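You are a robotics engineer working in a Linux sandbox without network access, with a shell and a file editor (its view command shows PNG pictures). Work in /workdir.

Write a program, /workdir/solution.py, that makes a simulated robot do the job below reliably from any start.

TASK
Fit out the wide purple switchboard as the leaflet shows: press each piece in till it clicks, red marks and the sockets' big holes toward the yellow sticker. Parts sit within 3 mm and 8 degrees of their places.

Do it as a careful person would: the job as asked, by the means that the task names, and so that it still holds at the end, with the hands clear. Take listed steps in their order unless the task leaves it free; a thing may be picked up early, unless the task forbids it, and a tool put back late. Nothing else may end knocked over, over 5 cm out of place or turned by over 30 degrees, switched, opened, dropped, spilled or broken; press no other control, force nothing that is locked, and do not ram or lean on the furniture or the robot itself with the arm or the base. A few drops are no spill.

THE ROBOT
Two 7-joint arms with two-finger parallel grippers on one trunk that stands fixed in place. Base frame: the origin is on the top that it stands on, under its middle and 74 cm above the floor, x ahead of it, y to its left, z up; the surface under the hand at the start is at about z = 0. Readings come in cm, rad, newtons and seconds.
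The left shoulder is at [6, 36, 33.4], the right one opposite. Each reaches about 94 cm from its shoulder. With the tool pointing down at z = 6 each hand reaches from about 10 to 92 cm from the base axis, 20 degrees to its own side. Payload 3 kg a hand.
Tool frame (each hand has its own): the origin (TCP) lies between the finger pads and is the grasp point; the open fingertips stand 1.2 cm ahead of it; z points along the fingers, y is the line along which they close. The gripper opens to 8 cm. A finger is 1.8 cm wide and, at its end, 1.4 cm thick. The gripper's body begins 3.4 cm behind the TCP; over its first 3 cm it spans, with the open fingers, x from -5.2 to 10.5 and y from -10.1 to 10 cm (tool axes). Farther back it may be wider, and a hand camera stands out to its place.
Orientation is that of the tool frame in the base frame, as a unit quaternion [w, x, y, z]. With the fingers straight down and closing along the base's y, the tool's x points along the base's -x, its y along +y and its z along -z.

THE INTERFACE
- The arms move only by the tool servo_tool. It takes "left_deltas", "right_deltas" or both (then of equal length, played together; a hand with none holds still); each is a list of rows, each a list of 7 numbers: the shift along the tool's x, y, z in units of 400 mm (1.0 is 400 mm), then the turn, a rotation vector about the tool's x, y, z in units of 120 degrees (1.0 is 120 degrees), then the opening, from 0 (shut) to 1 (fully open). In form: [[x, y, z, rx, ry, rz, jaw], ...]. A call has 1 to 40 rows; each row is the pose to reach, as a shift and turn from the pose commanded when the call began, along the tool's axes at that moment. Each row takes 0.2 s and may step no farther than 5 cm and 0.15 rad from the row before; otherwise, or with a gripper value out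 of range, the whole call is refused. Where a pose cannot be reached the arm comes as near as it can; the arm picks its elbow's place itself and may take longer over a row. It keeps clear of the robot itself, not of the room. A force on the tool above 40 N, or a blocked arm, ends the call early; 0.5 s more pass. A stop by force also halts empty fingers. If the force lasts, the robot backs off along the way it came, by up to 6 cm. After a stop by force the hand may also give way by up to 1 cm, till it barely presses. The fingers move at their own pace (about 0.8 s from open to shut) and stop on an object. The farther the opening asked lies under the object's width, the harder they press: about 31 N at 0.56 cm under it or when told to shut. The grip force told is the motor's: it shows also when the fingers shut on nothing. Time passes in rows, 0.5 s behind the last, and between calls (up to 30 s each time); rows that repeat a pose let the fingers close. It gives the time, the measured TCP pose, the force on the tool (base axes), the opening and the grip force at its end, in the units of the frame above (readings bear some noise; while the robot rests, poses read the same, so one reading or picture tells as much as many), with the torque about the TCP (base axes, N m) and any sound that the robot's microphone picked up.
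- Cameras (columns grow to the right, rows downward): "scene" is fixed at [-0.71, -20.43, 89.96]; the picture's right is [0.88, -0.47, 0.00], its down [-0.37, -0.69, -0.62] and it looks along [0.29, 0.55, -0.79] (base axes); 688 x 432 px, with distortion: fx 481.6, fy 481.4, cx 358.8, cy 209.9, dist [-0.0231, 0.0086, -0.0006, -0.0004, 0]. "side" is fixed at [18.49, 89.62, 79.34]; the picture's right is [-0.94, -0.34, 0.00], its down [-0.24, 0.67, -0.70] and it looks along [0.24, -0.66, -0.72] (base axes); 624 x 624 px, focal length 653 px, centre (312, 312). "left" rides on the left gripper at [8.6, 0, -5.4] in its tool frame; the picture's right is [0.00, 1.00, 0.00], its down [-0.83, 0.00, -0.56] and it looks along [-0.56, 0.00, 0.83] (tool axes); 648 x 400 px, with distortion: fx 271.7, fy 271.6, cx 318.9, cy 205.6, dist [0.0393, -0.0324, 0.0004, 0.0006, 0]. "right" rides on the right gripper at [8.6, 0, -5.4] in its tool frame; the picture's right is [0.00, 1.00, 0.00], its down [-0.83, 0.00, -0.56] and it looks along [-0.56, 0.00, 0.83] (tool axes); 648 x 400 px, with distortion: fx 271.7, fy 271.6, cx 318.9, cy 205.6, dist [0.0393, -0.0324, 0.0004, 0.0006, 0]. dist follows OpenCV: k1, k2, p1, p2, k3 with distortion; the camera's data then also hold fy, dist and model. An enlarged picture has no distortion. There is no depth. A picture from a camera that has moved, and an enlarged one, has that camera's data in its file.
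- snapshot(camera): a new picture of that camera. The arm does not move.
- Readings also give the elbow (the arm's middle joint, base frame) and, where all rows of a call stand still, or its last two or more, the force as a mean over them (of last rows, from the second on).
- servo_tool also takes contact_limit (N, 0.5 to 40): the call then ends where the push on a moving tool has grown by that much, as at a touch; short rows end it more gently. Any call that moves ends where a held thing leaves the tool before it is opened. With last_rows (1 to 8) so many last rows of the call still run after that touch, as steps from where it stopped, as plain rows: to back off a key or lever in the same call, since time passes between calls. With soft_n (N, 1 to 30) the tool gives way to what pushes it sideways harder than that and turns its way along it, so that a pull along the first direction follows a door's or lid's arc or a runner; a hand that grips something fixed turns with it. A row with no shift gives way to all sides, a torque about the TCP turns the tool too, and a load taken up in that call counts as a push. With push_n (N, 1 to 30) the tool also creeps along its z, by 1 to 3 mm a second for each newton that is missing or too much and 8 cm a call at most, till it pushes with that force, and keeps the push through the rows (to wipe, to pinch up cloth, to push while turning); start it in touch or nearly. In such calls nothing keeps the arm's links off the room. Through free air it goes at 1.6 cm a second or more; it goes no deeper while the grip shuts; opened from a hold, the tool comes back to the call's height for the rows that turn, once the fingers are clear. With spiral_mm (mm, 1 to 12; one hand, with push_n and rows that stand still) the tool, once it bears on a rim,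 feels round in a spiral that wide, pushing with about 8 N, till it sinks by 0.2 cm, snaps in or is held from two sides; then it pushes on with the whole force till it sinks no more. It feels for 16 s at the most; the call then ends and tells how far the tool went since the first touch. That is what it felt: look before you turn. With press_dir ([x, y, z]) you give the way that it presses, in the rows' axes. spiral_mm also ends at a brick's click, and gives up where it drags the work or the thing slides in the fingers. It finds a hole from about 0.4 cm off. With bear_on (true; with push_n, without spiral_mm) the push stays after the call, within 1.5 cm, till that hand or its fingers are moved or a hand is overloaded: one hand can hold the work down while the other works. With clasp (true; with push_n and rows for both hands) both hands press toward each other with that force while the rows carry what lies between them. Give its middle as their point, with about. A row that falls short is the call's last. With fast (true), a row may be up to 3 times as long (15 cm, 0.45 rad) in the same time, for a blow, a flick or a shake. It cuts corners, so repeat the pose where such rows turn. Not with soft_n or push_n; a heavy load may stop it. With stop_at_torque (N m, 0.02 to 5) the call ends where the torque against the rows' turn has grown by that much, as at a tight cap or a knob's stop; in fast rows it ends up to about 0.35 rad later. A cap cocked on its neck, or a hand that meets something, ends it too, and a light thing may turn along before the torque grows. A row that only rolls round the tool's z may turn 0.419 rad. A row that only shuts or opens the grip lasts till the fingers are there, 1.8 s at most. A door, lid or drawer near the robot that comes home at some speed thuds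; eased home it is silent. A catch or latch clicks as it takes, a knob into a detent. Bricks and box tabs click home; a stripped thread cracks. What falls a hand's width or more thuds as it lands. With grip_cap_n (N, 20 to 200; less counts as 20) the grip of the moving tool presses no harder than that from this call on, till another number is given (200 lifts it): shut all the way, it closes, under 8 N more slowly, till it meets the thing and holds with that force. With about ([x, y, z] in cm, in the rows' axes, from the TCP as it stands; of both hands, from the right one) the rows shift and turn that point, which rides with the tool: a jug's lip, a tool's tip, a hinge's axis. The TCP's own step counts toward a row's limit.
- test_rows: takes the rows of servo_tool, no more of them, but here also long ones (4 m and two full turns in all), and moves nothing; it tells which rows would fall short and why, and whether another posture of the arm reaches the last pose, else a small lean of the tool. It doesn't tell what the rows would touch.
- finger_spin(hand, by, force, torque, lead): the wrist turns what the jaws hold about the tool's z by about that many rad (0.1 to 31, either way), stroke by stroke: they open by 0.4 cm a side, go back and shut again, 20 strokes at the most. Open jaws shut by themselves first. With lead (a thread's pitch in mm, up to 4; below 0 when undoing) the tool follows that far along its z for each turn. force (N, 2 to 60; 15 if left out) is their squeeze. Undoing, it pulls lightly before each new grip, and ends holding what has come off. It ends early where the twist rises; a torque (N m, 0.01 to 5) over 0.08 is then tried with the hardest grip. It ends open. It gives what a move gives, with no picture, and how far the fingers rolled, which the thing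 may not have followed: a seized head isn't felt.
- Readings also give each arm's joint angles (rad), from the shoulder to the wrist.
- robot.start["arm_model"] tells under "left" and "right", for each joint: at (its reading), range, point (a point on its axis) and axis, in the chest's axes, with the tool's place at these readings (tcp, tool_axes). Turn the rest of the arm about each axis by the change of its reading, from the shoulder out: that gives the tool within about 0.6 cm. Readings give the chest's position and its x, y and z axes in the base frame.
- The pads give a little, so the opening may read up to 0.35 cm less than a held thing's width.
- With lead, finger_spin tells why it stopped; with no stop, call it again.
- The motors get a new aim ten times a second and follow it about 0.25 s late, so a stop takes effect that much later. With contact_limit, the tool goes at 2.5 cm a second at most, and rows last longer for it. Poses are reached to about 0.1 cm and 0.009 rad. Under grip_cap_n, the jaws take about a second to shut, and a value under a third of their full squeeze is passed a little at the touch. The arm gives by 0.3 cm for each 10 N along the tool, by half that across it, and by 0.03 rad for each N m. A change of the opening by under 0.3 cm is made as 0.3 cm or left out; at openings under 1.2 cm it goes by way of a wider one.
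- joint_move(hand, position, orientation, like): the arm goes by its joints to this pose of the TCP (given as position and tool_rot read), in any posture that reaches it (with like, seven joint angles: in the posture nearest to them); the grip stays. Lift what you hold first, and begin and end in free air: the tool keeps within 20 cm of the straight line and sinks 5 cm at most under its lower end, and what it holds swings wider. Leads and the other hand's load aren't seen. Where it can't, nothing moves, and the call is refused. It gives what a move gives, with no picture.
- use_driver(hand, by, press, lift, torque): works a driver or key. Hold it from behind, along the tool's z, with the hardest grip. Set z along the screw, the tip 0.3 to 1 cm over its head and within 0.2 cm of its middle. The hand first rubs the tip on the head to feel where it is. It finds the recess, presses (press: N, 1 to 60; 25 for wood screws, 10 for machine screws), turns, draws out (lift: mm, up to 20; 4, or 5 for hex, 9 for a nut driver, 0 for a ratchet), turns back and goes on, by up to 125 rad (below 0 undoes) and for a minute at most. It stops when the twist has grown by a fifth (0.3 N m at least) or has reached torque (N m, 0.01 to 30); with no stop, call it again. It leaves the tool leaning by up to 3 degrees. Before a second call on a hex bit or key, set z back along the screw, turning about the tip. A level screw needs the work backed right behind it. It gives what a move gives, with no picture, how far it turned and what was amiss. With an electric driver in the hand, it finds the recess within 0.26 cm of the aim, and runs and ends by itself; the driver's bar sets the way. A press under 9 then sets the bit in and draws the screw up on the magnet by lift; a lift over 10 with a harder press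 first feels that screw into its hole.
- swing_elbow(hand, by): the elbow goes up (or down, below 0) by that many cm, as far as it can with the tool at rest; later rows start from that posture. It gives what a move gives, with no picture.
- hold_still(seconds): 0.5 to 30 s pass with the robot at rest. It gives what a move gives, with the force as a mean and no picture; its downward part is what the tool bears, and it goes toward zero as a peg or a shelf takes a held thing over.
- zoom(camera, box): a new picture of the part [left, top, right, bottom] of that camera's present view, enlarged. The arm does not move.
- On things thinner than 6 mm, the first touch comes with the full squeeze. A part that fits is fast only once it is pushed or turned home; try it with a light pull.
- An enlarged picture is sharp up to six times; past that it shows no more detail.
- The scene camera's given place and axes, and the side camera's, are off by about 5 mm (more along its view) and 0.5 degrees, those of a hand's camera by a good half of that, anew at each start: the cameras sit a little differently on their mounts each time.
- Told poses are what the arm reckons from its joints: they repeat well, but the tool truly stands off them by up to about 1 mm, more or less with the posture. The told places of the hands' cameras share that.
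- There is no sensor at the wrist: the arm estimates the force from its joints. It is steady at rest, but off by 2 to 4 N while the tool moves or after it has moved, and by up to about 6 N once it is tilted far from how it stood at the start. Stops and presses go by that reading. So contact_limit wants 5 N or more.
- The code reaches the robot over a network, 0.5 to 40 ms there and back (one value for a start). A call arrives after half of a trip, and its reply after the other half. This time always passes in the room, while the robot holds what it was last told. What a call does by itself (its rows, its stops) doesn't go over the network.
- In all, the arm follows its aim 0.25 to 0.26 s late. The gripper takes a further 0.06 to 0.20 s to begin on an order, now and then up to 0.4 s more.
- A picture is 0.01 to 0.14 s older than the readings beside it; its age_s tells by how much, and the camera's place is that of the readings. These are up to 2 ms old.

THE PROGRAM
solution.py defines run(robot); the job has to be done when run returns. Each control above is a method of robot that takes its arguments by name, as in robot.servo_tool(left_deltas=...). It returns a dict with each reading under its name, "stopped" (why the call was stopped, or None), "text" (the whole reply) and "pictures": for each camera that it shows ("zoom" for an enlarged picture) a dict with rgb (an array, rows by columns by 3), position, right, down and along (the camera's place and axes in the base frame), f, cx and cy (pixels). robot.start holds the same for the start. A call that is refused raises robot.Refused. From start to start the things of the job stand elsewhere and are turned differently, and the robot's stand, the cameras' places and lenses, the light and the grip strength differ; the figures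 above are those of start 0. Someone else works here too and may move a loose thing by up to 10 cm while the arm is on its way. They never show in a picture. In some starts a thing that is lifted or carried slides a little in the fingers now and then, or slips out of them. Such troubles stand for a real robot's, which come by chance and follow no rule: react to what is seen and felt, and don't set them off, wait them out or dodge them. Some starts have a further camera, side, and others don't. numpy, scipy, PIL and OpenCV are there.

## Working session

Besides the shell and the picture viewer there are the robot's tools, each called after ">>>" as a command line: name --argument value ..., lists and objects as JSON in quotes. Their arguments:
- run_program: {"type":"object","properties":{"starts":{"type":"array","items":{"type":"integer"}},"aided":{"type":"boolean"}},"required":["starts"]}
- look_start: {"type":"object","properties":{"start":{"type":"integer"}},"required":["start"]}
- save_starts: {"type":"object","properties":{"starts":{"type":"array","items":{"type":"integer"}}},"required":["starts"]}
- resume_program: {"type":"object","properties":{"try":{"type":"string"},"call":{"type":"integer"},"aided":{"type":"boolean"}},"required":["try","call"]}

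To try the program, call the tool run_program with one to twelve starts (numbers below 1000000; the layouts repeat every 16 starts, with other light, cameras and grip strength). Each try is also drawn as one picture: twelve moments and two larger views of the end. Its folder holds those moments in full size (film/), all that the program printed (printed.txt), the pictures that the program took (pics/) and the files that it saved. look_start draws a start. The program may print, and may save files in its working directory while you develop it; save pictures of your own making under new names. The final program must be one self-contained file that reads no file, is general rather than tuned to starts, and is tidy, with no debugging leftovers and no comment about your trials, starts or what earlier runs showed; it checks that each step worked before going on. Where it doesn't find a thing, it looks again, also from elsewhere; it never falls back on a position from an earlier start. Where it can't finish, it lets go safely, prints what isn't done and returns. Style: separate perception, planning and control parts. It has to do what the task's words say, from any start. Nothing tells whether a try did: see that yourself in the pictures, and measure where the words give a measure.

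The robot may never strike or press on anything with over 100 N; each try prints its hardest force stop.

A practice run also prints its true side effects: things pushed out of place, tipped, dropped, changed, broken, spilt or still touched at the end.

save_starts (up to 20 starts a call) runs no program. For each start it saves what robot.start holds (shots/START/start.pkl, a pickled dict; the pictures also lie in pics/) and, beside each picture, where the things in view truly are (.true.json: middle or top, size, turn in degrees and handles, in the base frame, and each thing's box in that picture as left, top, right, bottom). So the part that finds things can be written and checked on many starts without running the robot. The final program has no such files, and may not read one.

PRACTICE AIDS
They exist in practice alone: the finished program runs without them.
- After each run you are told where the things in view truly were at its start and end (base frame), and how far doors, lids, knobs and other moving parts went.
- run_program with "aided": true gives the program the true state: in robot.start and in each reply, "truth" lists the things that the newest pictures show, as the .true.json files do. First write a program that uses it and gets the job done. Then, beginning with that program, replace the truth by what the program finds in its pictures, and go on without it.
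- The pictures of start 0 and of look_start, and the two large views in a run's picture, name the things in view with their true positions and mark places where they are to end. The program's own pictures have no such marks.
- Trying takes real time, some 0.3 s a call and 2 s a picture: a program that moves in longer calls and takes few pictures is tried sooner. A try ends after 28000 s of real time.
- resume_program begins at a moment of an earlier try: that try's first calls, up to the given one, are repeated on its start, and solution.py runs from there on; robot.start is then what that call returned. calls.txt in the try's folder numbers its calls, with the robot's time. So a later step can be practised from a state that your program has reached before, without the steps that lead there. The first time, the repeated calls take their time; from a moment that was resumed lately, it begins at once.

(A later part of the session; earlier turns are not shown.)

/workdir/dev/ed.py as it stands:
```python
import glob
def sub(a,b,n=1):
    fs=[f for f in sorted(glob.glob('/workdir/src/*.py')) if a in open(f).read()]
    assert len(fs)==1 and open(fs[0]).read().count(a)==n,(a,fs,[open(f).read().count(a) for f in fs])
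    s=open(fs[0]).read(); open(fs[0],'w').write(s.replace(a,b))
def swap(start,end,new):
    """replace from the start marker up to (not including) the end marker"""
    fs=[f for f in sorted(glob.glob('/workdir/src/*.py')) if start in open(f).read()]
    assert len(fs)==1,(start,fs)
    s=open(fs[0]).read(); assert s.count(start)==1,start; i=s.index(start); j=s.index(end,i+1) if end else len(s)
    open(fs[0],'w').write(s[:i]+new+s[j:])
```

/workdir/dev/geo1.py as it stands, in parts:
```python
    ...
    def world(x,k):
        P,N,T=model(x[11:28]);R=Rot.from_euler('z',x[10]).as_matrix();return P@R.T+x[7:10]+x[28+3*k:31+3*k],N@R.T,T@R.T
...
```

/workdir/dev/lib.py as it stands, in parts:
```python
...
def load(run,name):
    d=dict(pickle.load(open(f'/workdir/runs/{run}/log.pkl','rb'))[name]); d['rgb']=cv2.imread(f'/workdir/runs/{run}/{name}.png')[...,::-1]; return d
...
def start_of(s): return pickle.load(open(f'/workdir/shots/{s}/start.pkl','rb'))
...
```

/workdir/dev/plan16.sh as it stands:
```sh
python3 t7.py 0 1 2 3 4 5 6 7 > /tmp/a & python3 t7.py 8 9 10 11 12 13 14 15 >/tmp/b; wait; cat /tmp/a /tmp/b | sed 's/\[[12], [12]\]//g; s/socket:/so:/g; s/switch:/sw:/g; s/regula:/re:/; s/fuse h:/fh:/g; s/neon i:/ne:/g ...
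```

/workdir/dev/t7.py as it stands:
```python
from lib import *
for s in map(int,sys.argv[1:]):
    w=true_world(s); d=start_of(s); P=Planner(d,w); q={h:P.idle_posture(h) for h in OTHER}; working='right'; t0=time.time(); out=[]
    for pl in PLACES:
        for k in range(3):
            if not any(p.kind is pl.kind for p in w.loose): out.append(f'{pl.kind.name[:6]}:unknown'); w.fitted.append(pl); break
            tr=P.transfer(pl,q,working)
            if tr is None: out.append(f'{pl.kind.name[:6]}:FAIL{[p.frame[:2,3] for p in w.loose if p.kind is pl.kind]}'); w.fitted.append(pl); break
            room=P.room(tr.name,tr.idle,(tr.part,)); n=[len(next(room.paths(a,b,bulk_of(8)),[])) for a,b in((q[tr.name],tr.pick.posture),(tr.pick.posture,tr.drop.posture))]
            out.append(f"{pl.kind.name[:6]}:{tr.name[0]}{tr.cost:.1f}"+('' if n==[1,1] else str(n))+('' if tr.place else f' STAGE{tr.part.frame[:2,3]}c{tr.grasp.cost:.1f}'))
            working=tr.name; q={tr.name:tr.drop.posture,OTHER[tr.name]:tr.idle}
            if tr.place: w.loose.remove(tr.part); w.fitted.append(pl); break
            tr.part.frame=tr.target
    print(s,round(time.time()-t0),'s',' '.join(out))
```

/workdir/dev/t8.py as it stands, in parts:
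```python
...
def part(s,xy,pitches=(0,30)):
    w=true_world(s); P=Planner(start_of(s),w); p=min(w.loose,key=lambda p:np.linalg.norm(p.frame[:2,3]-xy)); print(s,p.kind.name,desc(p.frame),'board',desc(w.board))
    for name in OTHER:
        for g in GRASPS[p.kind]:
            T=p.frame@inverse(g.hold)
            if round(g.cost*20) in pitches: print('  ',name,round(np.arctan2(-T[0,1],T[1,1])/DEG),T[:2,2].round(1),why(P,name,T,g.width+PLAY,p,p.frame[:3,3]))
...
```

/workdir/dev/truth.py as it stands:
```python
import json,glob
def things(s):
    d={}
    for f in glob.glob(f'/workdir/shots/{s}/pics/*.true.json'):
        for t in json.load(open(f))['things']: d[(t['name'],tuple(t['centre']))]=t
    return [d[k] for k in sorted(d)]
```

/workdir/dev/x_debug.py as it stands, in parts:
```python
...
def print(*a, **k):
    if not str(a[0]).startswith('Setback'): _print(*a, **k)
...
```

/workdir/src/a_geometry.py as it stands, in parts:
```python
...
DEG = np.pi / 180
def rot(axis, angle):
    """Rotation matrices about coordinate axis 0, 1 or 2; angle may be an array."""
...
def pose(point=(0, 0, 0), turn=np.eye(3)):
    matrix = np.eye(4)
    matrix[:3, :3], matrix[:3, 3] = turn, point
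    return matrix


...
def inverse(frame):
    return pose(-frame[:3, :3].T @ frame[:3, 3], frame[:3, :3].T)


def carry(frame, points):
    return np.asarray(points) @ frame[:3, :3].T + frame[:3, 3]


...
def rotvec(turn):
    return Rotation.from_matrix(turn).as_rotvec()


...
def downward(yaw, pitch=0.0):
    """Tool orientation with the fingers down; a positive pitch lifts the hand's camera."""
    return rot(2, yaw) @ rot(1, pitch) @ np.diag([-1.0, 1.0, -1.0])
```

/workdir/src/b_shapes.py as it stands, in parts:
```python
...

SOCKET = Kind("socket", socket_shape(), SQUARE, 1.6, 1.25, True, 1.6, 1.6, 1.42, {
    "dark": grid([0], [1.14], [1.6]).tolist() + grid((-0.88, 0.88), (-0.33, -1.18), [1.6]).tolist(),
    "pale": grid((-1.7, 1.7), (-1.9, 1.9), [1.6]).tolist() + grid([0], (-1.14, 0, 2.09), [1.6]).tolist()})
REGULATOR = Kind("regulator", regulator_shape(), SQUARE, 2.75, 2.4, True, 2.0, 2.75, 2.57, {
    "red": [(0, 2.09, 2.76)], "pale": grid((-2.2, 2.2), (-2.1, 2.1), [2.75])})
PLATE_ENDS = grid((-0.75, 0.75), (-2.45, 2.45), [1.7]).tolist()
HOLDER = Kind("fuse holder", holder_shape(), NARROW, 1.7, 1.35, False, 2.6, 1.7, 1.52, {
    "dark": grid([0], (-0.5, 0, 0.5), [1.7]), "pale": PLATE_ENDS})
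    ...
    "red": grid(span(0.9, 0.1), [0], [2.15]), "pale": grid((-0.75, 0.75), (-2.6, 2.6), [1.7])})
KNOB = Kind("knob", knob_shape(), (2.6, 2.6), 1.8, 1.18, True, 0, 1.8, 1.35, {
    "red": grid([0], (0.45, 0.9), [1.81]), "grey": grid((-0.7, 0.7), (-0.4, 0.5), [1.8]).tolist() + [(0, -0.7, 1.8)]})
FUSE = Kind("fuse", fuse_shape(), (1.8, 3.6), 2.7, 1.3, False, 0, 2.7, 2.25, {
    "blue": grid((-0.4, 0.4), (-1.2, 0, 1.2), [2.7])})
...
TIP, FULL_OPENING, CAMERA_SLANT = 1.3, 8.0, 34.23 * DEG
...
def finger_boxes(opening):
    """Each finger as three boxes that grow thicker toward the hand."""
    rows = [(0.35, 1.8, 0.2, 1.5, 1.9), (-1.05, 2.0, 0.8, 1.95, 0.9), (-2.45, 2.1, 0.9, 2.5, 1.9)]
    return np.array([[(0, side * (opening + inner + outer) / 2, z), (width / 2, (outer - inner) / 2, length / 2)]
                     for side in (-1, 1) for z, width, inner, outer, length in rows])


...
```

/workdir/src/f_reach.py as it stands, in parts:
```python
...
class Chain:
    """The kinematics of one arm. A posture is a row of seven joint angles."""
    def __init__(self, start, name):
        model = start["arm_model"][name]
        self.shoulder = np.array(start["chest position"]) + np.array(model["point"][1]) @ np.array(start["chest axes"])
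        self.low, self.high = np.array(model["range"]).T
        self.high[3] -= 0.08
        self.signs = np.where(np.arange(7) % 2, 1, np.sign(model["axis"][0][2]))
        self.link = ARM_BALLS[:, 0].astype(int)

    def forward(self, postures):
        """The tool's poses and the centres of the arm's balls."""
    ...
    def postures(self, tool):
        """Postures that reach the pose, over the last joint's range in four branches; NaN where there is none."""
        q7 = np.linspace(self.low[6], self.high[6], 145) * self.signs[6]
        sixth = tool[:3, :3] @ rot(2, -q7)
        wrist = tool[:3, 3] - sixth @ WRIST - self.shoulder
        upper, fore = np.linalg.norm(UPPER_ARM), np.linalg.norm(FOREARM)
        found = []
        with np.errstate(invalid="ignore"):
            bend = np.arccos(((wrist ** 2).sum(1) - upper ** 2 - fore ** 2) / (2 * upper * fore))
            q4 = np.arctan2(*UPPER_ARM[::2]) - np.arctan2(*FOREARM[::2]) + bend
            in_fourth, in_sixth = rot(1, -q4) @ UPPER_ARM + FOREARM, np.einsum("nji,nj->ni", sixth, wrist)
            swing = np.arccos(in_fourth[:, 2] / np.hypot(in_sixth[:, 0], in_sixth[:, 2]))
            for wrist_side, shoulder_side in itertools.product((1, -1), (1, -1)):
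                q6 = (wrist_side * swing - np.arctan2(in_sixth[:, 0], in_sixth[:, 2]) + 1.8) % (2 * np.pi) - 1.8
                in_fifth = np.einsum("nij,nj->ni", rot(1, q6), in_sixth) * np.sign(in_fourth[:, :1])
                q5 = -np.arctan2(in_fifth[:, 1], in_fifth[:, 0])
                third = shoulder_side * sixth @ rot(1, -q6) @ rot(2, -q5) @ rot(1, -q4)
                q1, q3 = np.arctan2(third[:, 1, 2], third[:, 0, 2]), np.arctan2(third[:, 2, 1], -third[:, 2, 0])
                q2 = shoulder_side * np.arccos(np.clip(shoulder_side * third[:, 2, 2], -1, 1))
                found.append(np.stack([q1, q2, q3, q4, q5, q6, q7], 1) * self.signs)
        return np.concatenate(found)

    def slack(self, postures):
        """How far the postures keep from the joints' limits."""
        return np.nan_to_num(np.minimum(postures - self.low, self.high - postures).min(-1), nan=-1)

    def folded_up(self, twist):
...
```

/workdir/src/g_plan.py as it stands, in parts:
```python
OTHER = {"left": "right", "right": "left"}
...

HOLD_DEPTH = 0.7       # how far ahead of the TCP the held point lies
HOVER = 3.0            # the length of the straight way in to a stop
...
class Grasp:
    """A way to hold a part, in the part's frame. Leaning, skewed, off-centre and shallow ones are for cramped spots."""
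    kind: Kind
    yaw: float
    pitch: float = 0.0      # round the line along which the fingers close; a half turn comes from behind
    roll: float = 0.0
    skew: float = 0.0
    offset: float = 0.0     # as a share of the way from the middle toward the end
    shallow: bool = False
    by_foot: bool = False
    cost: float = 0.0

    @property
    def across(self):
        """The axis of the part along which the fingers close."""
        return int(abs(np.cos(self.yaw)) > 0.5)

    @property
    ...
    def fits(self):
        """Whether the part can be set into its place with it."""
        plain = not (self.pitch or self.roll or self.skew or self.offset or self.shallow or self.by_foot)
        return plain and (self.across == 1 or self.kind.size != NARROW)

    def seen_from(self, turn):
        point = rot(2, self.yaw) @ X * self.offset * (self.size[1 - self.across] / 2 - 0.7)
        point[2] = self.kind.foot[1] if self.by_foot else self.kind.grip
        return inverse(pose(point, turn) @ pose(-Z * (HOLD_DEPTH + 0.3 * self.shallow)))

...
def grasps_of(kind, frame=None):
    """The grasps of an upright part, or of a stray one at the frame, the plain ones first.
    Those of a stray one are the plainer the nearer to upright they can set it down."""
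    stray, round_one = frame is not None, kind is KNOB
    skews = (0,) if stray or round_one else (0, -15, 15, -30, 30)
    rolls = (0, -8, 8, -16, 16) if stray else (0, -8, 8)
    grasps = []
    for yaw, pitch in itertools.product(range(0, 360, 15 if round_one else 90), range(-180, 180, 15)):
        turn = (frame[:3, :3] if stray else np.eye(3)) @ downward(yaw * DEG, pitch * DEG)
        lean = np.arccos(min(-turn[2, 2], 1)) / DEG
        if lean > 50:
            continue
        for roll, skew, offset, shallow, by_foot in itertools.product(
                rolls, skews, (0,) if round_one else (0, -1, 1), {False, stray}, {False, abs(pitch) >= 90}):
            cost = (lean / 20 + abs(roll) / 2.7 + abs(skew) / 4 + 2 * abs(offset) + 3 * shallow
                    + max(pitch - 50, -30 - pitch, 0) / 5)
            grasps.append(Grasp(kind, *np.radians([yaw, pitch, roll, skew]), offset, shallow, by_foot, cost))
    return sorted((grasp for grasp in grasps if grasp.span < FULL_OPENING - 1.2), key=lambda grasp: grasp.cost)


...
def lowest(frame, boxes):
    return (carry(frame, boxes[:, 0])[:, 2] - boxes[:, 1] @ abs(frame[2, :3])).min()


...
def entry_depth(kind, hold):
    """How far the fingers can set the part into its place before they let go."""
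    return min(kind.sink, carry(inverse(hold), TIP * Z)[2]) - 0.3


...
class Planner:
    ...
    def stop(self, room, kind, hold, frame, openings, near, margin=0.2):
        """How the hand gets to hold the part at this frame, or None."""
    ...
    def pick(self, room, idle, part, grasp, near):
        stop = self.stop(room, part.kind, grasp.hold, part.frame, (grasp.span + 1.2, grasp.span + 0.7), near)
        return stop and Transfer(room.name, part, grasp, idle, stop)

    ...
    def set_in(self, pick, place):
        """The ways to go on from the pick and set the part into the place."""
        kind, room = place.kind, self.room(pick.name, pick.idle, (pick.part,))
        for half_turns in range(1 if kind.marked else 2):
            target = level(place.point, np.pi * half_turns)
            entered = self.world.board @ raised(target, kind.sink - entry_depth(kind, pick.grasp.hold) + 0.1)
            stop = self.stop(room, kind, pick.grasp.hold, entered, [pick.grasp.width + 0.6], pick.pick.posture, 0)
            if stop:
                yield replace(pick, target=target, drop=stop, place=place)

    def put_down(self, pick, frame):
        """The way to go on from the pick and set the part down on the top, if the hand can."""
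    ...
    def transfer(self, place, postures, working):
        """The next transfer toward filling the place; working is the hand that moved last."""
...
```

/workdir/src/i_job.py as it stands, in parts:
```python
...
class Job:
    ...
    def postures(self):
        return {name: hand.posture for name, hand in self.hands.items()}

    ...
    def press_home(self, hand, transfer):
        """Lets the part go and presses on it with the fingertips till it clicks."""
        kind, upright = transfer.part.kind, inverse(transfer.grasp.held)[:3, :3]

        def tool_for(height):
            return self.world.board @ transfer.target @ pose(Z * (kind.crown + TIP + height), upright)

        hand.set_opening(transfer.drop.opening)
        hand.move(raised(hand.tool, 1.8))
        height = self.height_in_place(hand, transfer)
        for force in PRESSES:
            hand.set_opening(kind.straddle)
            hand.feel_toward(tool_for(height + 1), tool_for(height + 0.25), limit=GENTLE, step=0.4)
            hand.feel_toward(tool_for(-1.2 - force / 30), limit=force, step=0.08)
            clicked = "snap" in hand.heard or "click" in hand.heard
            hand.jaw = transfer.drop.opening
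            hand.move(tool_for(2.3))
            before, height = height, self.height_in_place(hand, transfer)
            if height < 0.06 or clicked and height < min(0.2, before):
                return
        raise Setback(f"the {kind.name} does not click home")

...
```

```bash
cd /workdir/dev; python3 - <<'E'
from ed import *
sub('''        self.high[3] -= 0.08
''','''        self.high[3] -= 0.08
        self.low[4], self.high[4] = -1.5, 1.5    # short of where the wrist flips over
''')
swap('''            for wrist_side, shoulder_side in''','''        return np.concatenate(found)''','''            q6 = (1.8 - swing - np.arctan2(in_sixth[:, 0], in_sixth[:, 2])) % (2 * np.pi) - 1.8
            in_fifth = np.einsum("nij,nj->ni", rot(1, q6), in_sixth) * np.sign(in_fourth[:, :1])
            q5 = -np.arctan2(in_fifth[:, 1], in_fifth[:, 0])
            for shoulder_side in (1, -1):
                third = shoulder_side * sixth @ rot(1, -q6) @ rot(2, -q5) @ rot(1, -q4)
                q1, q3 = np.arctan2(third[:, 1, 2], third[:, 0, 2]), np.arctan2(third[:, 2, 1], -third[:, 2, 0])
                q2 = shoulder_side * np.arccos(np.clip(shoulder_side * third[:, 2, 2], -1, 1))
                found.append(np.stack([q1, q2, q3, q4, q5, q6, q7], 1) * self.signs)
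''')
sub("over the last joint's range in four branches","over the last joint's range in two branches")
sub('''        """How far the postures keep from the joints' limits."""
        return np.nan_to_num(np.minimum(postures - self.low, self.high - postures).min(-1), nan=-1)
''','''        """How far the postures keep from the joints' limits. The elbow folds less far while the forearm is twisted."""
        room = np.minimum(postures - self.low, self.high - postures)
        room[..., 3] -= 0.17 * np.sin(postures[..., 4]) ** 4
        return np.nan_to_num(room.min(-1), nan=-1)
''')
E
bash plan16.sh | cut -c1-330
```

```text
0 12 s so:r1.1 so:r1.8 re:r4.2 fh:r0.9 sw:r4.2 S[15.  25.2]c0.7 sw:r2.4 sw:r2.5 S[23.5 32.2]c0.0 sw:r2.6 sw:r4.1 S[21.5 39.4]c1.5 sw:r2.6 sw:l3.8 S[34.8 48.4]c1.5 sw:r2.5 sw:l1.5 S[47.3 49.3]c0.0 sw:r2.5 bl:l4.9 ne:r2.6 knob:r0.6 fuse:r0.7
1 5 s so:r2.0 so:l1.5 re:l0.8 fh:l2.2 sw:r2.4 sw:r2.6 sw:r3.1 sw:r4.1 sw:l5.1 bl:l3.6[2, 3] S[55.1 32.8]c1.5 bl:l2.5 ne:r3.7 knob:r2.2 fuse:r3.3
2 80 s so:l3.2 so:r3.2 re:r1.1 fh:r2.4 S[14.  21.3]c1.5 fh:l2.2 sw:l5.4 S[21.5 52.8]c1.5 sw:l6.2 S[24.6 47.5]c4.2 sw:l0.6 S[45.  6.]c0.0 sw:r2.7 sw:l1.7 S[47.8 39.9]c0.7 sw:r2.6 sw:l2.0 S[44.  54.4]c0.0 sw:r2.6 sw:l2.0 S[35.7 59.9]c0.0 sw:r2.6 bl:l1.3 S[47.5 62.4]c0.0 bl:r2.5 ne:FAIL[array([17.4,  9.3])] knob:r2.1 fuse:l1.8
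3 10 s so:r1.3 so:l1.5 re:l1.4 fh:r2.5 S[12.7  1. ]c0.7 fh:r1.4 sw:r2.7 sw:r2.4 sw:r3.2 sw:r3.3 S[20.  26.9]c0.0 sw:r3.2 sw:r1.4 S[39.6 32.5]c0.0 sw:r3.2 bl:l0.9 S[54.3 42.6]c0.0 bl:l2.8 ne:r3.3 knob:r1.1 fuse:r2.1
4 12 s so:r2.6 so:l1.7 re:l0.5 fh:l0.6 S[ 30.5 -20. ]c0.0 fh:r2.0 sw:r2.5 sw:r4.1 sw:l3.7 sw:r3.7 S[10.  17.3]c0.7 sw:r3.8 sw:l8.2 S[ 3.2 23.2]c4.2 sw:l2.8 bl:r3.0 ne:r3.2 knob:r1.7 fuse:l2.3 S[20.2  1.9]c0.7 fuse:r2.0
5 13 s so:r2.3 so:r2.4 re:r1.3 fh:r1.2 sw:r2.5 sw:l3.0 S[38.  38.2]c0.7 sw:r3.1 sw:r3.8 S[29.9 41.2]c0.7 sw:r2.7 sw:l4.1 S[22.1 43.9]c2.2 sw:r3.0 sw:l4.6 bl:l4.7 ne:r2.6 knob:r1.3 fuse:r4.5 S[15.4 27.3]c1.5 fuse:r1.3
6 15 s so:r0.8 so:r1.0 re:r1.1 fh:r1.6 sw:r3.2 S[10.5 22.4]c0.7 sw:r2.6 sw:l2.1 S[42.2 45.7]c0.0 sw:r2.8 sw:l10.7 S[16.2 46.5]c8.0 sw:r2.6 sw:l3.5 S[20.8 54. ]c1.5 sw:r2.5 sw:l1.9 S[59.8 52.1]c0.7 sw:r3.2 bl:r2.2 S[21.  30.3]c0.0 bl:r2.5 ne:r2.5 S[11.1  4.6]c0.7 ne:r2.6 knob:r1.0 fuse:r0.7
7 9 s so:r1.6 so:l1.3 re:l0.7 fh:l1.6 sw:r2.5 sw:r3.1 sw:r1.9 S[28.3 32.9]c0.0 sw:r3.5 sw:r1.5 S[42.1 32.5]c0.0 sw:r3.1 sw:l4.0 S[25.1 42. ]c2.2 sw:l3.0 bl:l3.6 ne:r3.9 knob:l0.7 fuse:l1.8
8 6 s so:r1.7 so:r2.4 re:r1.0 fh:r1.1 sw:r2.5 sw:r2.8 sw:r4.4 sw:l3.6 sw:l4.6 S[21.2 39.1]c2.2 sw:l4.3 bl:r2.5 ne:r2.4 knob:r0.5 fuse:l1.7
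9 9 s so:l1.1 so:l3.1 S[38.  -8.3]c2.0 so:l0.4 re:l1.3 fh:l2.3 sw:r2.8 sw:r3.1 sw:r3.1 sw:l3.3 sw:r3.1 S[17.6 26.3]c0.7 sw:r3.2 bl:r3.5 ne:l4.0 S[ 6.7 -7.4]c1.5 ne:r2.6 knob:l1.1 fuse:l1.1
10 14 s so:r1.1 so:r1.7 re:r1.2 fh:r1.6 sw:r3.8 S[19.6 29.2]c2.0 sw:r2.6 sw:l2.5 S[39.8 44.5]c0.0 sw:r2.6 sw:l4.8 S[32.2 45.6]c2.2 sw:r2.6 sw:l4.5 S[17.3 47.7]c2.2 sw:r2.9 sw:l1.9 S[38.3 52.1]c0.7 sw:r2.6 bl:l3.6 ne:l1.2 S[ 15.5 -10.5]c0.0 ne:r2.7 knob:r0.8 fuse:r2.1
11 9 s so:l1.6 so:l1.6 re:l1.1 fh:l1.0 sw:r2.4 sw:r2.7 sw:r3.3 sw:r3.9 sw:r4.1 bl:l3.2 ne:r3.3 S[9.5 4.7]c1.5 ne:r2.9 knob:r1.9 fuse:r3.6 S[11.8 21.7]c0.7 fuse:r0.9
12 18 s so:r2.0 so:l3.1 S[  2.6 -11.4]c0.7 so:l1.3 re:l1.0 fh:l0.7 S[ 31.  -19.7]c0.0 fh:r1.3 sw:r2.7 sw:r3.8 sw:r3.9 sw:r2.6 S[24.2 35.6]c0.7 sw:r3.4 sw:l3.5[2, 3] S[57.8 36.6]c1.5 sw:l3.3 bl:r3.0 ne:l0.8 S[ 16.7 -16.2]c0.0 ne:r3.1 knob:l1.1 fuse:r9.1 S[ 7.9 22.9]c4.5 fuse:r1.5
13 19 s so:l4.6 S[11.6 -0.6]c2.0 so:l1.7 so:l2.4 S[ 14.7 -23.5]c0.7 so:l1.3 re:l2.8 S[ 50.3 -13.8]c1.5 regula:l0.7 fh:l2.4 S[  4.7 -13.2]c0.7 fh:r1.4 sw:r2.2 sw:r2.4 sw:r3.3 sw:r4.2 sw:r5.1 S[19.8 38. ]c3.5 sw:r3.5 bl:r10.0 S[12.2 25. ]c6.5 bl:r3.5 ne:r3.3 knob:l0.7 fuse:l0.8 S[ 19.4 -11.4]c0.0 fuse:r1.7
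14 12 s so:r2.0 so:l1.1 re:l1.0 fh:r0.9 sw:r2.3 sw:r2.6 sw:r4.3 S[17.9 27.9]c2.0 sw:r3.0 sw:r2.9 S[24.1 36.7]c0.7 sw:r2.9 sw:l9.4[2, 3] S[57.1 38. ]c7.2 sw:l2.7 bl:l3.1 ne:r3.2 knob:l1.1 fuse:r2.5
15 12 s so:r1.7 so:r4.0 re:r2.2 fh:r1.0 sw:r2.3 sw:r2.6 sw:r2.6 S[13.7 22.7]c0.7 sw:r4.0 sw:r2.6 S[23.8 38.4]c0.7 sw:r3.2 sw:l2.1 S[53.9 41. ]c0.7 sw:l3.0 bl:l3.8 ne:l1.2 S[ 12.9 -11. ]c0.0 ne:r3.2 knob:l0.7 fuse:r0.8
```

```bash
cd /workdir/dev; python3 - <<'E'
from ed import *
sub('HOLD_DEPTH = 0.7       # how far ahead of the TCP the held point lies','HOLD_DEPTH = 0.48      # how far ahead of the TCP the held point lies')
sub('SQUARE, 1.6, 1.25, True, 1.6, 1.6, 1.42,','SQUARE, 1.6, 1.25, True, 1.6, 1.6, 1.35,')
sub('True, 2.0, 2.75, 2.57,','True, 2.0, 2.75, 2.15,')
sub('False, 2.6, 1.7, 1.52,','False, 2.6, 1.7, 1.35,')
sub('True, 0, 1.8, 1.35,','True, 0, 1.8, 1.25,')
sub('False, 0, 2.7, 2.25,','False, 0, 2.7, 2.0,')
sub('''    shallow: bool = False
''','''    shallow: float = 0.0    # how much nearer to the fingertips it is held
''')
sub('''        plain = not (self.pitch or self.roll or self.skew or self.offset or self.shallow or self.by_foot)
''','''        plain = abs(self.pitch) < 20 * DEG and not (self.roll or self.skew or self.offset or self.by_foot)
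''')
sub('(HOLD_DEPTH + 0.3 * self.shallow)','(HOLD_DEPTH + self.shallow)')
sub('''        for roll, skew, offset, shallow, by_foot in itertools.product(
                rolls, skews, (0,) if round_one else (0, -1, 1), {False, stray}, {False, abs(pitch) >= 90}):
            cost = (lean / 20 + abs(roll) / 2.7 + abs(skew) / 4 + 2 * abs(offset) + 3 * shallow
''','''        depths = (0, 0.25, 0.5) if stray else (0.25 if pitch else 0,)
        for roll, skew, offset, shallow, by_foot in itertools.product(
                rolls, skews, (0,) if round_one else (0, -1, 1), depths, {False, abs(pitch) >= 90}):
            cost = (lean / 20 + abs(roll) / 2.7 + abs(skew) / 4 + 2 * abs(offset) + 12 * shallow ** 2 * stray
''')
sub('''    return min(kind.sink, carry(inverse(hold), TIP * Z)[2]) - 0.3
''','''    return np.clip(lowest(inverse(hold), finger_boxes(0)) - 0.3, 0.4, kind.sink - 0.3)
''')
sub('''            if stop:
                yield replace(pick, target=target, drop=stop, place=place)
''','''            if stop:
                stop.cost += 8 * abs(pick.grasp.pitch)
                yield replace(pick, target=target, drop=stop, place=place)
''')
sub('''        kind, upright = transfer.part.kind, inverse(transfer.grasp.held)[:3, :3]

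        def tool_for(height):
            return self.world.board @ transfer.target @ pose(Z * (kind.crown + TIP + height), upright)
''','''        kind, turn = transfer.part.kind, inverse(transfer.grasp.held)[:3, :3]
        fingertip = pose((-0.8 * np.sign(transfer.grasp.pitch), 0, TIP))

        def tool_for(height):
            return self.world.board @ transfer.target @ pose(Z * (kind.crown + height), turn) @ inverse(fingertip)
''')
E
cat t7.py; python3 -c "
from lib import *
for p in (-15,15): print(p, downward(0,p*DEG)@X)"
```

```text
from lib import *
for s in map(int,sys.argv[1:]):
    w=true_world(s); d=start_of(s); P=Planner(d,w); q={h:P.idle_posture(h) for h in OTHER}; working='right'; t0=time.time(); out=[]
    for pl in PLACES:
        for k in range(3):
            if not any(p.kind is pl.kind for p in w.loose): out.append(f'{pl.kind.name[:6]}:unknown'); w.fitted.append(pl); break
            tr=P.transfer(pl,q,working)
            if tr is None: out.append(f'{pl.kind.name[:6]}:FAIL{[p.frame[:2,3] for p in w.loose if p.kind is pl.kind]}'); w.fitted.append(pl); break
            room=P.room(tr.name,tr.idle,(tr.part,)); n=[len(next(room.paths(a,b,bulk_of(8)),[])) for a,b in((q[tr.name],tr.pick.posture),(tr.pick.posture,tr.drop.posture))]
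            out.append(f"{pl.kind.name[:6]}:{tr.name[0]}{tr.cost:.1f}"+('' if n==[1,1] else str(n))+('' if tr.place else f' STAGE{tr.part.frame[:2,3]}c{tr.grasp.cost:.1f}'))
            working=tr.name; q={tr.name:tr.drop.posture,OTHER[tr.name]:tr.idle}
            if tr.place: w.loose.remove(tr.part); w.fitted.append(pl); break
            tr.part.frame=tr.target
    print(s,round(time.time()-t0),'s',' '.join(out))
-15 [-0.966  0.    -0.259]
15 [-0.966  0.     0.259]
```

```bash
cd /workdir/dev; sed -i "s/{tr.cost:.1f}\"+/{tr.cost:.1f}\"+('P' if tr.place and tr.grasp.pitch else '')+/" t7.py; bash plan16.sh | sed 's/S\[[^]]*\]/S/g' | cut -c1-300
```

```text
0 12 s so:r2.3 so:r3.0 re:r4.2 fh:r1.8 sw:r7.7P sw:r2.5 Sc0.0 sw:r2.6 sw:r4.1 Sc1.5 sw:r2.6 sw:l3.2 Sc0.7 sw:r2.9 sw:l1.5 Sc0.0 sw:r2.5 bl:l4.9 ne:r2.6 knob:r0.6 fuse:r0.8
1 8 s so:l2.4 so:l2.3 re:l0.9 fh:l3.0 sw:r2.4 sw:r2.6 sw:r3.1 sw:r5.8P sw:r2.4 Sc0.0 sw:r3.9 bl:l3.2[2, 3] Sc1.5 bl:l2.5 ne:r3.7 knob:r2.2 fuse:r3.4
2 48 s so:l4.1 so:r4.0 re:r1.1 fh:r2.4 Sc1.5 fh:l3.2 sw:l5.2 Sc1.5 sw:r1.6 Sc0.0 sw:r6.7P sw:l1.8 Sc0.7 sw:r2.7 sw:l2.0 Sc0.0 sw:r2.6 sw:l2.1 Sc0.0 sw:r2.6 sw:l3.4 Sc1.5 sw:r2.5 bl:l1.3 Sc0.0 bl:r2.5 ne:FAIL[array([17.4,  9.3])] knob:r2.1 fuse:l6.1 Sc4.2 fuse:l2.0
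3 11 s so:r2.2 so:l2.4 re:l1.4 fh:r2.7 Sc0.7 fh:r2.9 sw:r2.2 sw:r2.4 sw:r3.2 sw:r3.3 Sc0.0 sw:r3.2 sw:r1.4 Sc0.0 sw:r3.2 bl:l0.9 Sc0.0 bl:l2.8 ne:r3.3 knob:r1.2 fuse:r3.7P
4 12 s so:r3.4 so:l2.5 re:l0.5 fh:l0.6 Sc0.0 fh:r2.9 sw:r2.5 sw:r4.1 sw:l3.7 sw:r3.7 Sc0.7 sw:r3.8 sw:l8.2 Sc4.2 sw:l2.8 bl:r3.0 ne:r3.2 knob:r1.8 fuse:r4.9P
5 13 s so:r3.2 so:r3.3 re:r1.4 fh:r1.7 sw:r2.5 sw:r7.3P sw:l3.0 Sc0.7 sw:r3.1 sw:l4.1 Sc2.2 sw:r3.0 sw:l4.6 bl:l4.7 ne:r2.6 knob:r1.3 fuse:r4.4 Sc1.5 fuse:r1.3
6 14 s so:r1.6 so:r1.9 re:r1.1 fh:r2.5 sw:r3.2 Sc0.7 sw:r2.6 sw:l2.1 Sc0.0 sw:r2.9 sw:l10.7 Sc8.0 sw:r2.6 sw:l3.5 Sc1.5 sw:r2.5 sw:l1.9 Sc0.7 sw:r3.2 bl:r2.2 Sc0.0 bl:r2.5 ne:r2.5 Sc0.7 ne:r2.6 knob:r1.0 fuse:r0.8
7 12 s so:r2.4 so:l2.1 re:l0.7 fh:l2.5 sw:r2.5 sw:r3.1 sw:r1.9 Sc0.0 sw:r3.5 sw:r1.6 Sc0.0 sw:r3.1 sw:l4.0 Sc2.2 sw:l3.0 bl:l3.6 ne:l1.1 Sc0.0 ne:r3.2 knob:l0.7 fuse:l1.8
8 8 s so:r2.5 so:r3.3 re:r1.0 fh:r2.0 sw:r2.5 sw:r2.8 sw:r4.4 sw:l3.6 sw:r8.2P bl:r2.9 ne:r2.4 knob:r0.6 fuse:l1.8
9 9 s so:l2.1 so:l3.1 Sc2.0 so:l1.3 re:l2.4 fh:l3.2 sw:r2.8 sw:r3.1 sw:r3.1 sw:l3.3 sw:r6.8P bl:r3.7 ne:l3.8 Sc0.7 ne:r2.6 knob:l1.1 fuse:l1.1
10 14 s so:r2.2 so:r2.5 re:r1.2 fh:r2.5 sw:r3.8 Sc2.0 sw:r2.6 sw:l2.5 Sc0.0 sw:r2.6 sw:l4.7 Sc2.2 sw:r2.6 sw:l8.1P sw:l4.4 Sc2.2 sw:r2.9 bl:l3.6 ne:l1.2 Sc0.0 ne:r2.7 knob:r0.8 fuse:r2.1
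11 5 s so:l2.5 so:l2.5 re:l1.2 fh:l1.8 sw:r2.4 sw:r2.8 sw:r3.4 sw:r4.0 sw:r6.1P bl:l3.3 ne:r3.3 Sc1.5 ne:r2.9 knob:r1.9 fuse:r4.6P
12 21 s so:r2.8 so:l3.1 Sc0.7 so:l2.2 re:l1.0 fh:l0.7 Sc0.0 fh:r2.2 sw:r2.7 sw:r3.8 sw:r3.9 sw:r2.6 Sc0.7 sw:r3.4 sw:l3.5[2, 3] Sc1.5 sw:l3.3 bl:r3.0 ne:l0.8 Sc0.0 ne:r3.1 knob:l1.1 fuse:r9.3 Sc4.5 fuse:r1.5
13 16 s so:l4.7 Sc2.0 so:l2.5 so:l2.4 Sc0.7 so:l2.2 re:l2.8 Sc1.5 regula:l0.7 fh:l6.2P sw:r2.5 sw:r2.4 sw:r3.3 sw:r4.2 sw:r5.1 Sc3.5 sw:r3.5 bl:r10.0 Sc6.5 bl:r3.5 ne:r3.3 knob:l0.7 fuse:l0.6 Sc0.0 fuse:r1.7
14 10 s so:r2.8 so:l2.0 re:l1.0 fh:r2.6 sw:r2.3 sw:r2.6 sw:r4.3 Sc2.0 sw:r3.0 sw:r2.9 Sc0.7 sw:r2.9 sw:l9.4[2, 3] Sc7.2 sw:l2.7 bl:l3.1 ne:r3.2 knob:l1.1 fuse:r2.5
15 22 s so:r3.4 so:r3.6 re:r2.9 fh:r2.1 sw:r2.4 sw:l1.7 Sc0.7 sw:r3.2 sw:r2.6 Sc0.7 sw:r4.0 sw:r2.6 Sc0.7 sw:r3.2 sw:l2.0 Sc0.7 sw:l3.0 bl:l3.8 ne:l1.2 Sc0.0 ne:r3.2 knob:l0.8 fuse:r0.8
```

```bash
cd /workdir; cat > dev/j6.py <<'E'
from lib import *
for s in (0,2,5,4,6,8,9,10):
    st=start_of(s); ch={n:Chain(st,n) for n in OTHER}
    for j in pickle.load(open(f'/workdir/runs/023_start{s}/jumps.pkl','rb')):
        if not j['before']: continue
        a=np.array(j['before'][j['hand']]); b=np.array(j['like'])
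        if max(abs(a[4]),abs(b[4]))>1.57 and b[3]<2.8:
            c=ch[j['hand']]; T=c.forward(np.linspace(a,b,20))[0]
            J=[]
            for q in np.linspace(a,b,20):
                F=c.forward(np.r_[[q],q+1e-4*np.eye(7)])[0]
                M=np.array([np.r_[(f[:3,3]-F[0,:3,3])/100,rotvec(f[:3,:3]@F[0,:3,:3].T)*.3]/1e-4 for f in F[1:]]); J.append(np.linalg.svd(M)[1][-1])
            print('OK ' if j['after'] else 'no ',s,j['call'],a[3:].round(2),b[3:].round(2),f'tilt {np.arccos((-T[:,2,2]).min())/DEG:.0f} {np.arccos(-T[0,2,2].clip(-1,1))/DEG:.0f} {np.arccos(-T[-1,2,2].clip(-1,1))/DEG:.0f} sv {min(J):.3f} {J[0]:.3f} {J[-1]:.3f}')
E
cd dev; python3 j6.py | sort | cut -c1-120 | awk 'NR%2==0' | head -44
```

```text
OK  10 123 [ 2.56  2.15 -0.27 -0.51] [ 2.6   2.78 -0.53 -0.98] tilt 21 21 0 sv 0.021 0.021 0.040
OK  10 150 [ 2.57  2.71 -0.55 -1.07] [ 2.48  1.76 -0.17 -0.88] tilt 30 0 30 sv 0.005 0.048 0.005
OK  10 332 [ 2.46 -0.62  0.34 -0.93] [ 2.47 -1.8  -0.09  0.21] tilt 29 18 27 sv 0.014 0.069 0.014
OK  10 335 [ 2.47 -2.13 -0.27  0.57] [ 2.6  -2.77 -0.53  1.16] tilt 25 25 0 sv 0.020 0.020 0.038
OK  2 144 [ 2.54 -1.32 -0.03 -2.67] [ 2.51 -2.11 -0.25 -2.45] tilt 33 33 23 sv 0.004 0.020 0.019
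OK  2 160 [ 2.6  -2.74 -0.53 -2.25] [ 2.78 -0.1   0.46 -1.46] tilt 24 0 0 sv 0.004 0.041 0.084
OK  2 218 [ 2.53 -1.59 -0.1   0.54] [ 2.5  -1.8  -0.19  0.65] tilt 34 34 32 sv 0.010 0.012 0.025
OK  2 234 [ 2.63 -2.64 -0.54  1.03] [ 2.74 -2.65 -0.51  0.33] tilt 1 1 0 sv 0.038 0.044 0.038
OK  2 256 [ 2.6  -2.66 -0.55  1.2 ] [ 2.64 -2.68 -0.53  0.25] tilt 0 0 0 sv 0.038 0.047 0.038
OK  2 278 [ 2.56 -2.71 -0.55  1.38] [ 2.46 -0.92  0.2   1.09] tilt 30 0 27 sv 0.007 0.051 0.052
OK  2 367 [ 2.62  2.08 -0.28 -1.01] [ 2.6   2.73 -0.53 -1.22] tilt 20 20 0 sv 0.019 0.019 0.041
OK  2 410 [2.1  1.52 0.84 0.19] [ 2.57  2.81 -0.53 -0.15] tilt 69 69 0 sv 0.015 0.126 0.045
OK  2 420 [ 2.62  1.82 -0.2   0.39] [ 2.62  1.52 -0.1   0.55] tilt 31 27 31 sv 0.001 0.004 0.011
OK  4 359 [ 2.35 -1.71 -0.09  1.25] [ 2.55  0.21  1.02 -2.77] tilt 30 30 30 sv 0.015 0.015 0.085
OK  5 209 [ 2.17 -2.46 -0.33 -0.71] [ 2.71 -2.61 -0.53 -2.02] tilt 41 41 0 sv 0.017 0.017 0.040
OK  5 223 [ 2.7  -2.33 -0.28 -1.76] [ 2.64 -1.93 -0.16 -1.94] tilt 26 16 26 sv 0.013 0.013 0.013
OK  6 243 [ 1.96 -1.45  0.74  1.04] [ 2.74 -2.6  -0.52  1.92] tilt 72 72 0 sv 0.034 0.057 0.041
OK  6 256 [ 2.73 -2.37 -0.21  1.48] [ 2.67 -1.96 -0.11  1.52] tilt 25 17 25 sv 0.006 0.006 0.015
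OK  6 259 [ 2.62 -1.66 -0.04  1.59] [2.64 0.04 0.48 1.64] tilt 30 30 0 sv 0.009 0.009 0.055
no  0 118 [ 2.54 -0.94  0.11 -0.86] [ 2.56 -2.78 -0.53  1.2 ] tilt 32 30 0 sv 0.004 0.039 0.047
no  0 121 [ 2.49 -1.31 -0.02 -0.46] [ 2.47 -2.11 -0.25  0.44] tilt 35 35 26 sv 0.006 0.024 0.023
no  10 117 [2.85 0.03 0.44 1.05] [ 2.6   2.78 -0.53 -0.98] tilt 24 0 0 sv 0.002 0.095 0.040
no  10 121 [ 2.64  1.36 -0.08  0.09] [ 2.6   2.78 -0.53 -0.98] tilt 31 31 0 sv 0.002 0.014 0.040
no  10 146 [ 2.57  2.71 -0.55 -1.07] [ 2.51 -0.03 -0.4   0.21] tilt 57 0 57 sv 0.033 0.048 0.034
no  10 149 [ 2.57  2.71 -0.55 -1.07] [ 2.72 -0.53 -0.33  0.62] tilt 36 0 30 sv 0.032 0.048 0.035
no  10 329 [ 2.48 -0.13  0.53 -1.4 ] [ 2.6  -2.77 -0.53  1.16] tilt 26 0 0 sv 0.007 0.098 0.038
no  10 333 [ 2.48 -1.78 -0.08  0.18] [ 2.6  -2.77 -0.53  1.16] tilt 27 27 0 sv 0.010 0.015 0.038
no  2 139 [ 2.65 -0.    0.48 -3.1 ] [ 2.59 -1.88 -0.17 -2.45] tilt 24 0 21 sv 0.007 0.093 0.009
no  2 143 [ 2.54 -1.32 -0.03 -2.67] [ 2.6  -2.77 -0.52 -2.22] tilt 33 33 0 sv 0.003 0.020 0.039
no  2 168 [ 2.78 -0.14  0.45 -1.44] [ 2.64 -1.89 -0.18 -1.89] tilt 24 0 21 sv 0.007 0.081 0.012
no  2 172 [ 2.62 -1.33 -0.05 -1.79] [ 2.62 -2.73 -0.53 -2.14] tilt 31 31 0 sv 0.001 0.019 0.038
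no  2 213 [ 2.58  1.02  0.82 -0.68] [ 2.62 -2.72 -0.53  1.12] tilt 39 0 0 sv 0.012 0.118 0.038
no  2 217 [ 2.53 -1.59 -0.1   0.54] [ 2.62 -2.72 -0.53  1.12] tilt 34 34 0 sv 0.011 0.012 0.038
no  2 362 [ 2.62  1.09  0.08 -0.46] [ 2.6   2.73 -0.53 -1.22] tilt 29 28 0 sv 0.003 0.033 0.041
no  2 365 [ 2.56  1.42 -0.04 -0.63] [ 2.56  2.38 -0.34 -1.01] tilt 32 32 13 sv 0.004 0.018 0.038
no  5 222 [ 2.7  -2.33 -0.28 -1.76] [ 2.59  0.    0.5  -2.85] tilt 26 16 0 sv 0.007 0.013 0.100
no  5 225 [ 2.62 -1.99 -0.16 -1.88] [ 2.54 -0.85  0.27 -2.46] tilt 30 26 24 sv 0.006 0.010 0.060
no  6 168 [ 2.8   0.02  0.46 -1.57] [ 2.61 -1.88 -0.18 -1.74] tilt 24 0 21 sv 0.005 0.096 0.008
no  6 172 [ 2.6  -1.29 -0.06 -1.71] [ 2.56 -2.79 -0.53 -1.86] tilt 33 33 0 sv 0.001 0.016 0.047
no  6 251 [ 2.76 -2.48 -0.56  1.78] [ 2.76 -2.09  0.19  1.01] tilt 26 0 26 sv 0.007 0.051 0.064
no  6 257 [ 2.67 -1.96 -0.09  1.52] [2.64 0.04 0.48 1.64] tilt 27 25 0 sv 0.001 0.012 0.055
```

```bash
cd /workdir; cat > dev/j7.py <<'E'
from lib import *
out=[]
for s in (0,2,5,4,6,8,9,10):
    for j in pickle.load(open(f'/workdir/runs/023_start{s}/jumps.pkl','rb')):
        if not j['before']: continue
        a=np.array(j['before'][j['hand']]); b=np.array(j['like'])
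        if (abs(a[4])>1.57)!=(abs(b[4])>1.57) and b[3]<2.8:
            P=np.linspace(a,b,200); i=abs(np.cos(P[:,4])).argmin()
            out.append((P[i,5],P[i,1],i/200,bool(j['after'])))
print(' '.join(f"{'OK' if o else 'no'}({q6:.2f},{q2:.2f},{t:.1f})" for q6,q2,t,o in sorted(out)))
E
cd dev; python3 j7.py
```

```text
no(-0.53,0.26,0.4) no(-0.49,0.15,0.4) no(-0.47,0.19,0.4) no(-0.47,0.22,0.3) no(-0.15,0.03,0.2) no(-0.14,0.00,0.1) no(-0.14,0.03,0.3) no(-0.13,0.03,0.2) no(-0.13,0.04,0.3) OK(-0.12,0.01,0.3) OK(-0.12,0.19,0.4) OK(-0.12,-0.00,0.8) no(-0.12,0.03,0.3) no(-0.12,0.07,0.2) OK(-0.12,0.33,0.9) no(-0.12,0.02,0.3) no(-0.12,0.00,0.3) no(-0.12,0.10,0.2) no(-0.11,0.36,0.7) no(-0.11,0.10,0.3) no(-0.11,0.08,0.3) no(-0.11,0.08,0.3) no(-0.11,0.06,0.6) OK(-0.10,0.08,0.3) no(-0.10,0.05,0.1) OK(-0.10,0.05,0.2) no(-0.10,0.06,0.3) no(-0.10,0.04,0.6) no(-0.10,0.11,0.3) no(-0.10,0.13,0.6) OK(-0.10,0.14,0.3) no(-0.10,0.16,0.1) OK(-0.10,0.07,0.4) no(-0.09,0.10,0.6) no(-0.09,0.06,0.2) no(-0.09,0.06,0.6) no(-0.09,0.11,0.6) no(-0.08,0.38,0.3) no(-0.08,0.11,0.8) OK(-0.07,0.19,0.6) no(-0.07,0.11,0.8) no(-0.06,0.16,0.8) no(-0.05,0.17,0.5) no(-0.04,0.17,0.4) OK(-0.04,0.03,0.5) no(-0.02,0.07,0.3) no(-0.02,0.06,0.2) OK(-0.02,0.31,0.9) OK(-0.01,0.32,0.1) OK(-0.01,0.02,0.1) OK(-0.00,0.20,0.8) no(-0.00,0.07,0.4) no(0.02,-0.00,0.2) OK(0.60,-0.15,1.0) OK(0.61,0.11,0.1) OK(0.79,0.01,0.0) OK(0.97,0.87,0.2)
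```

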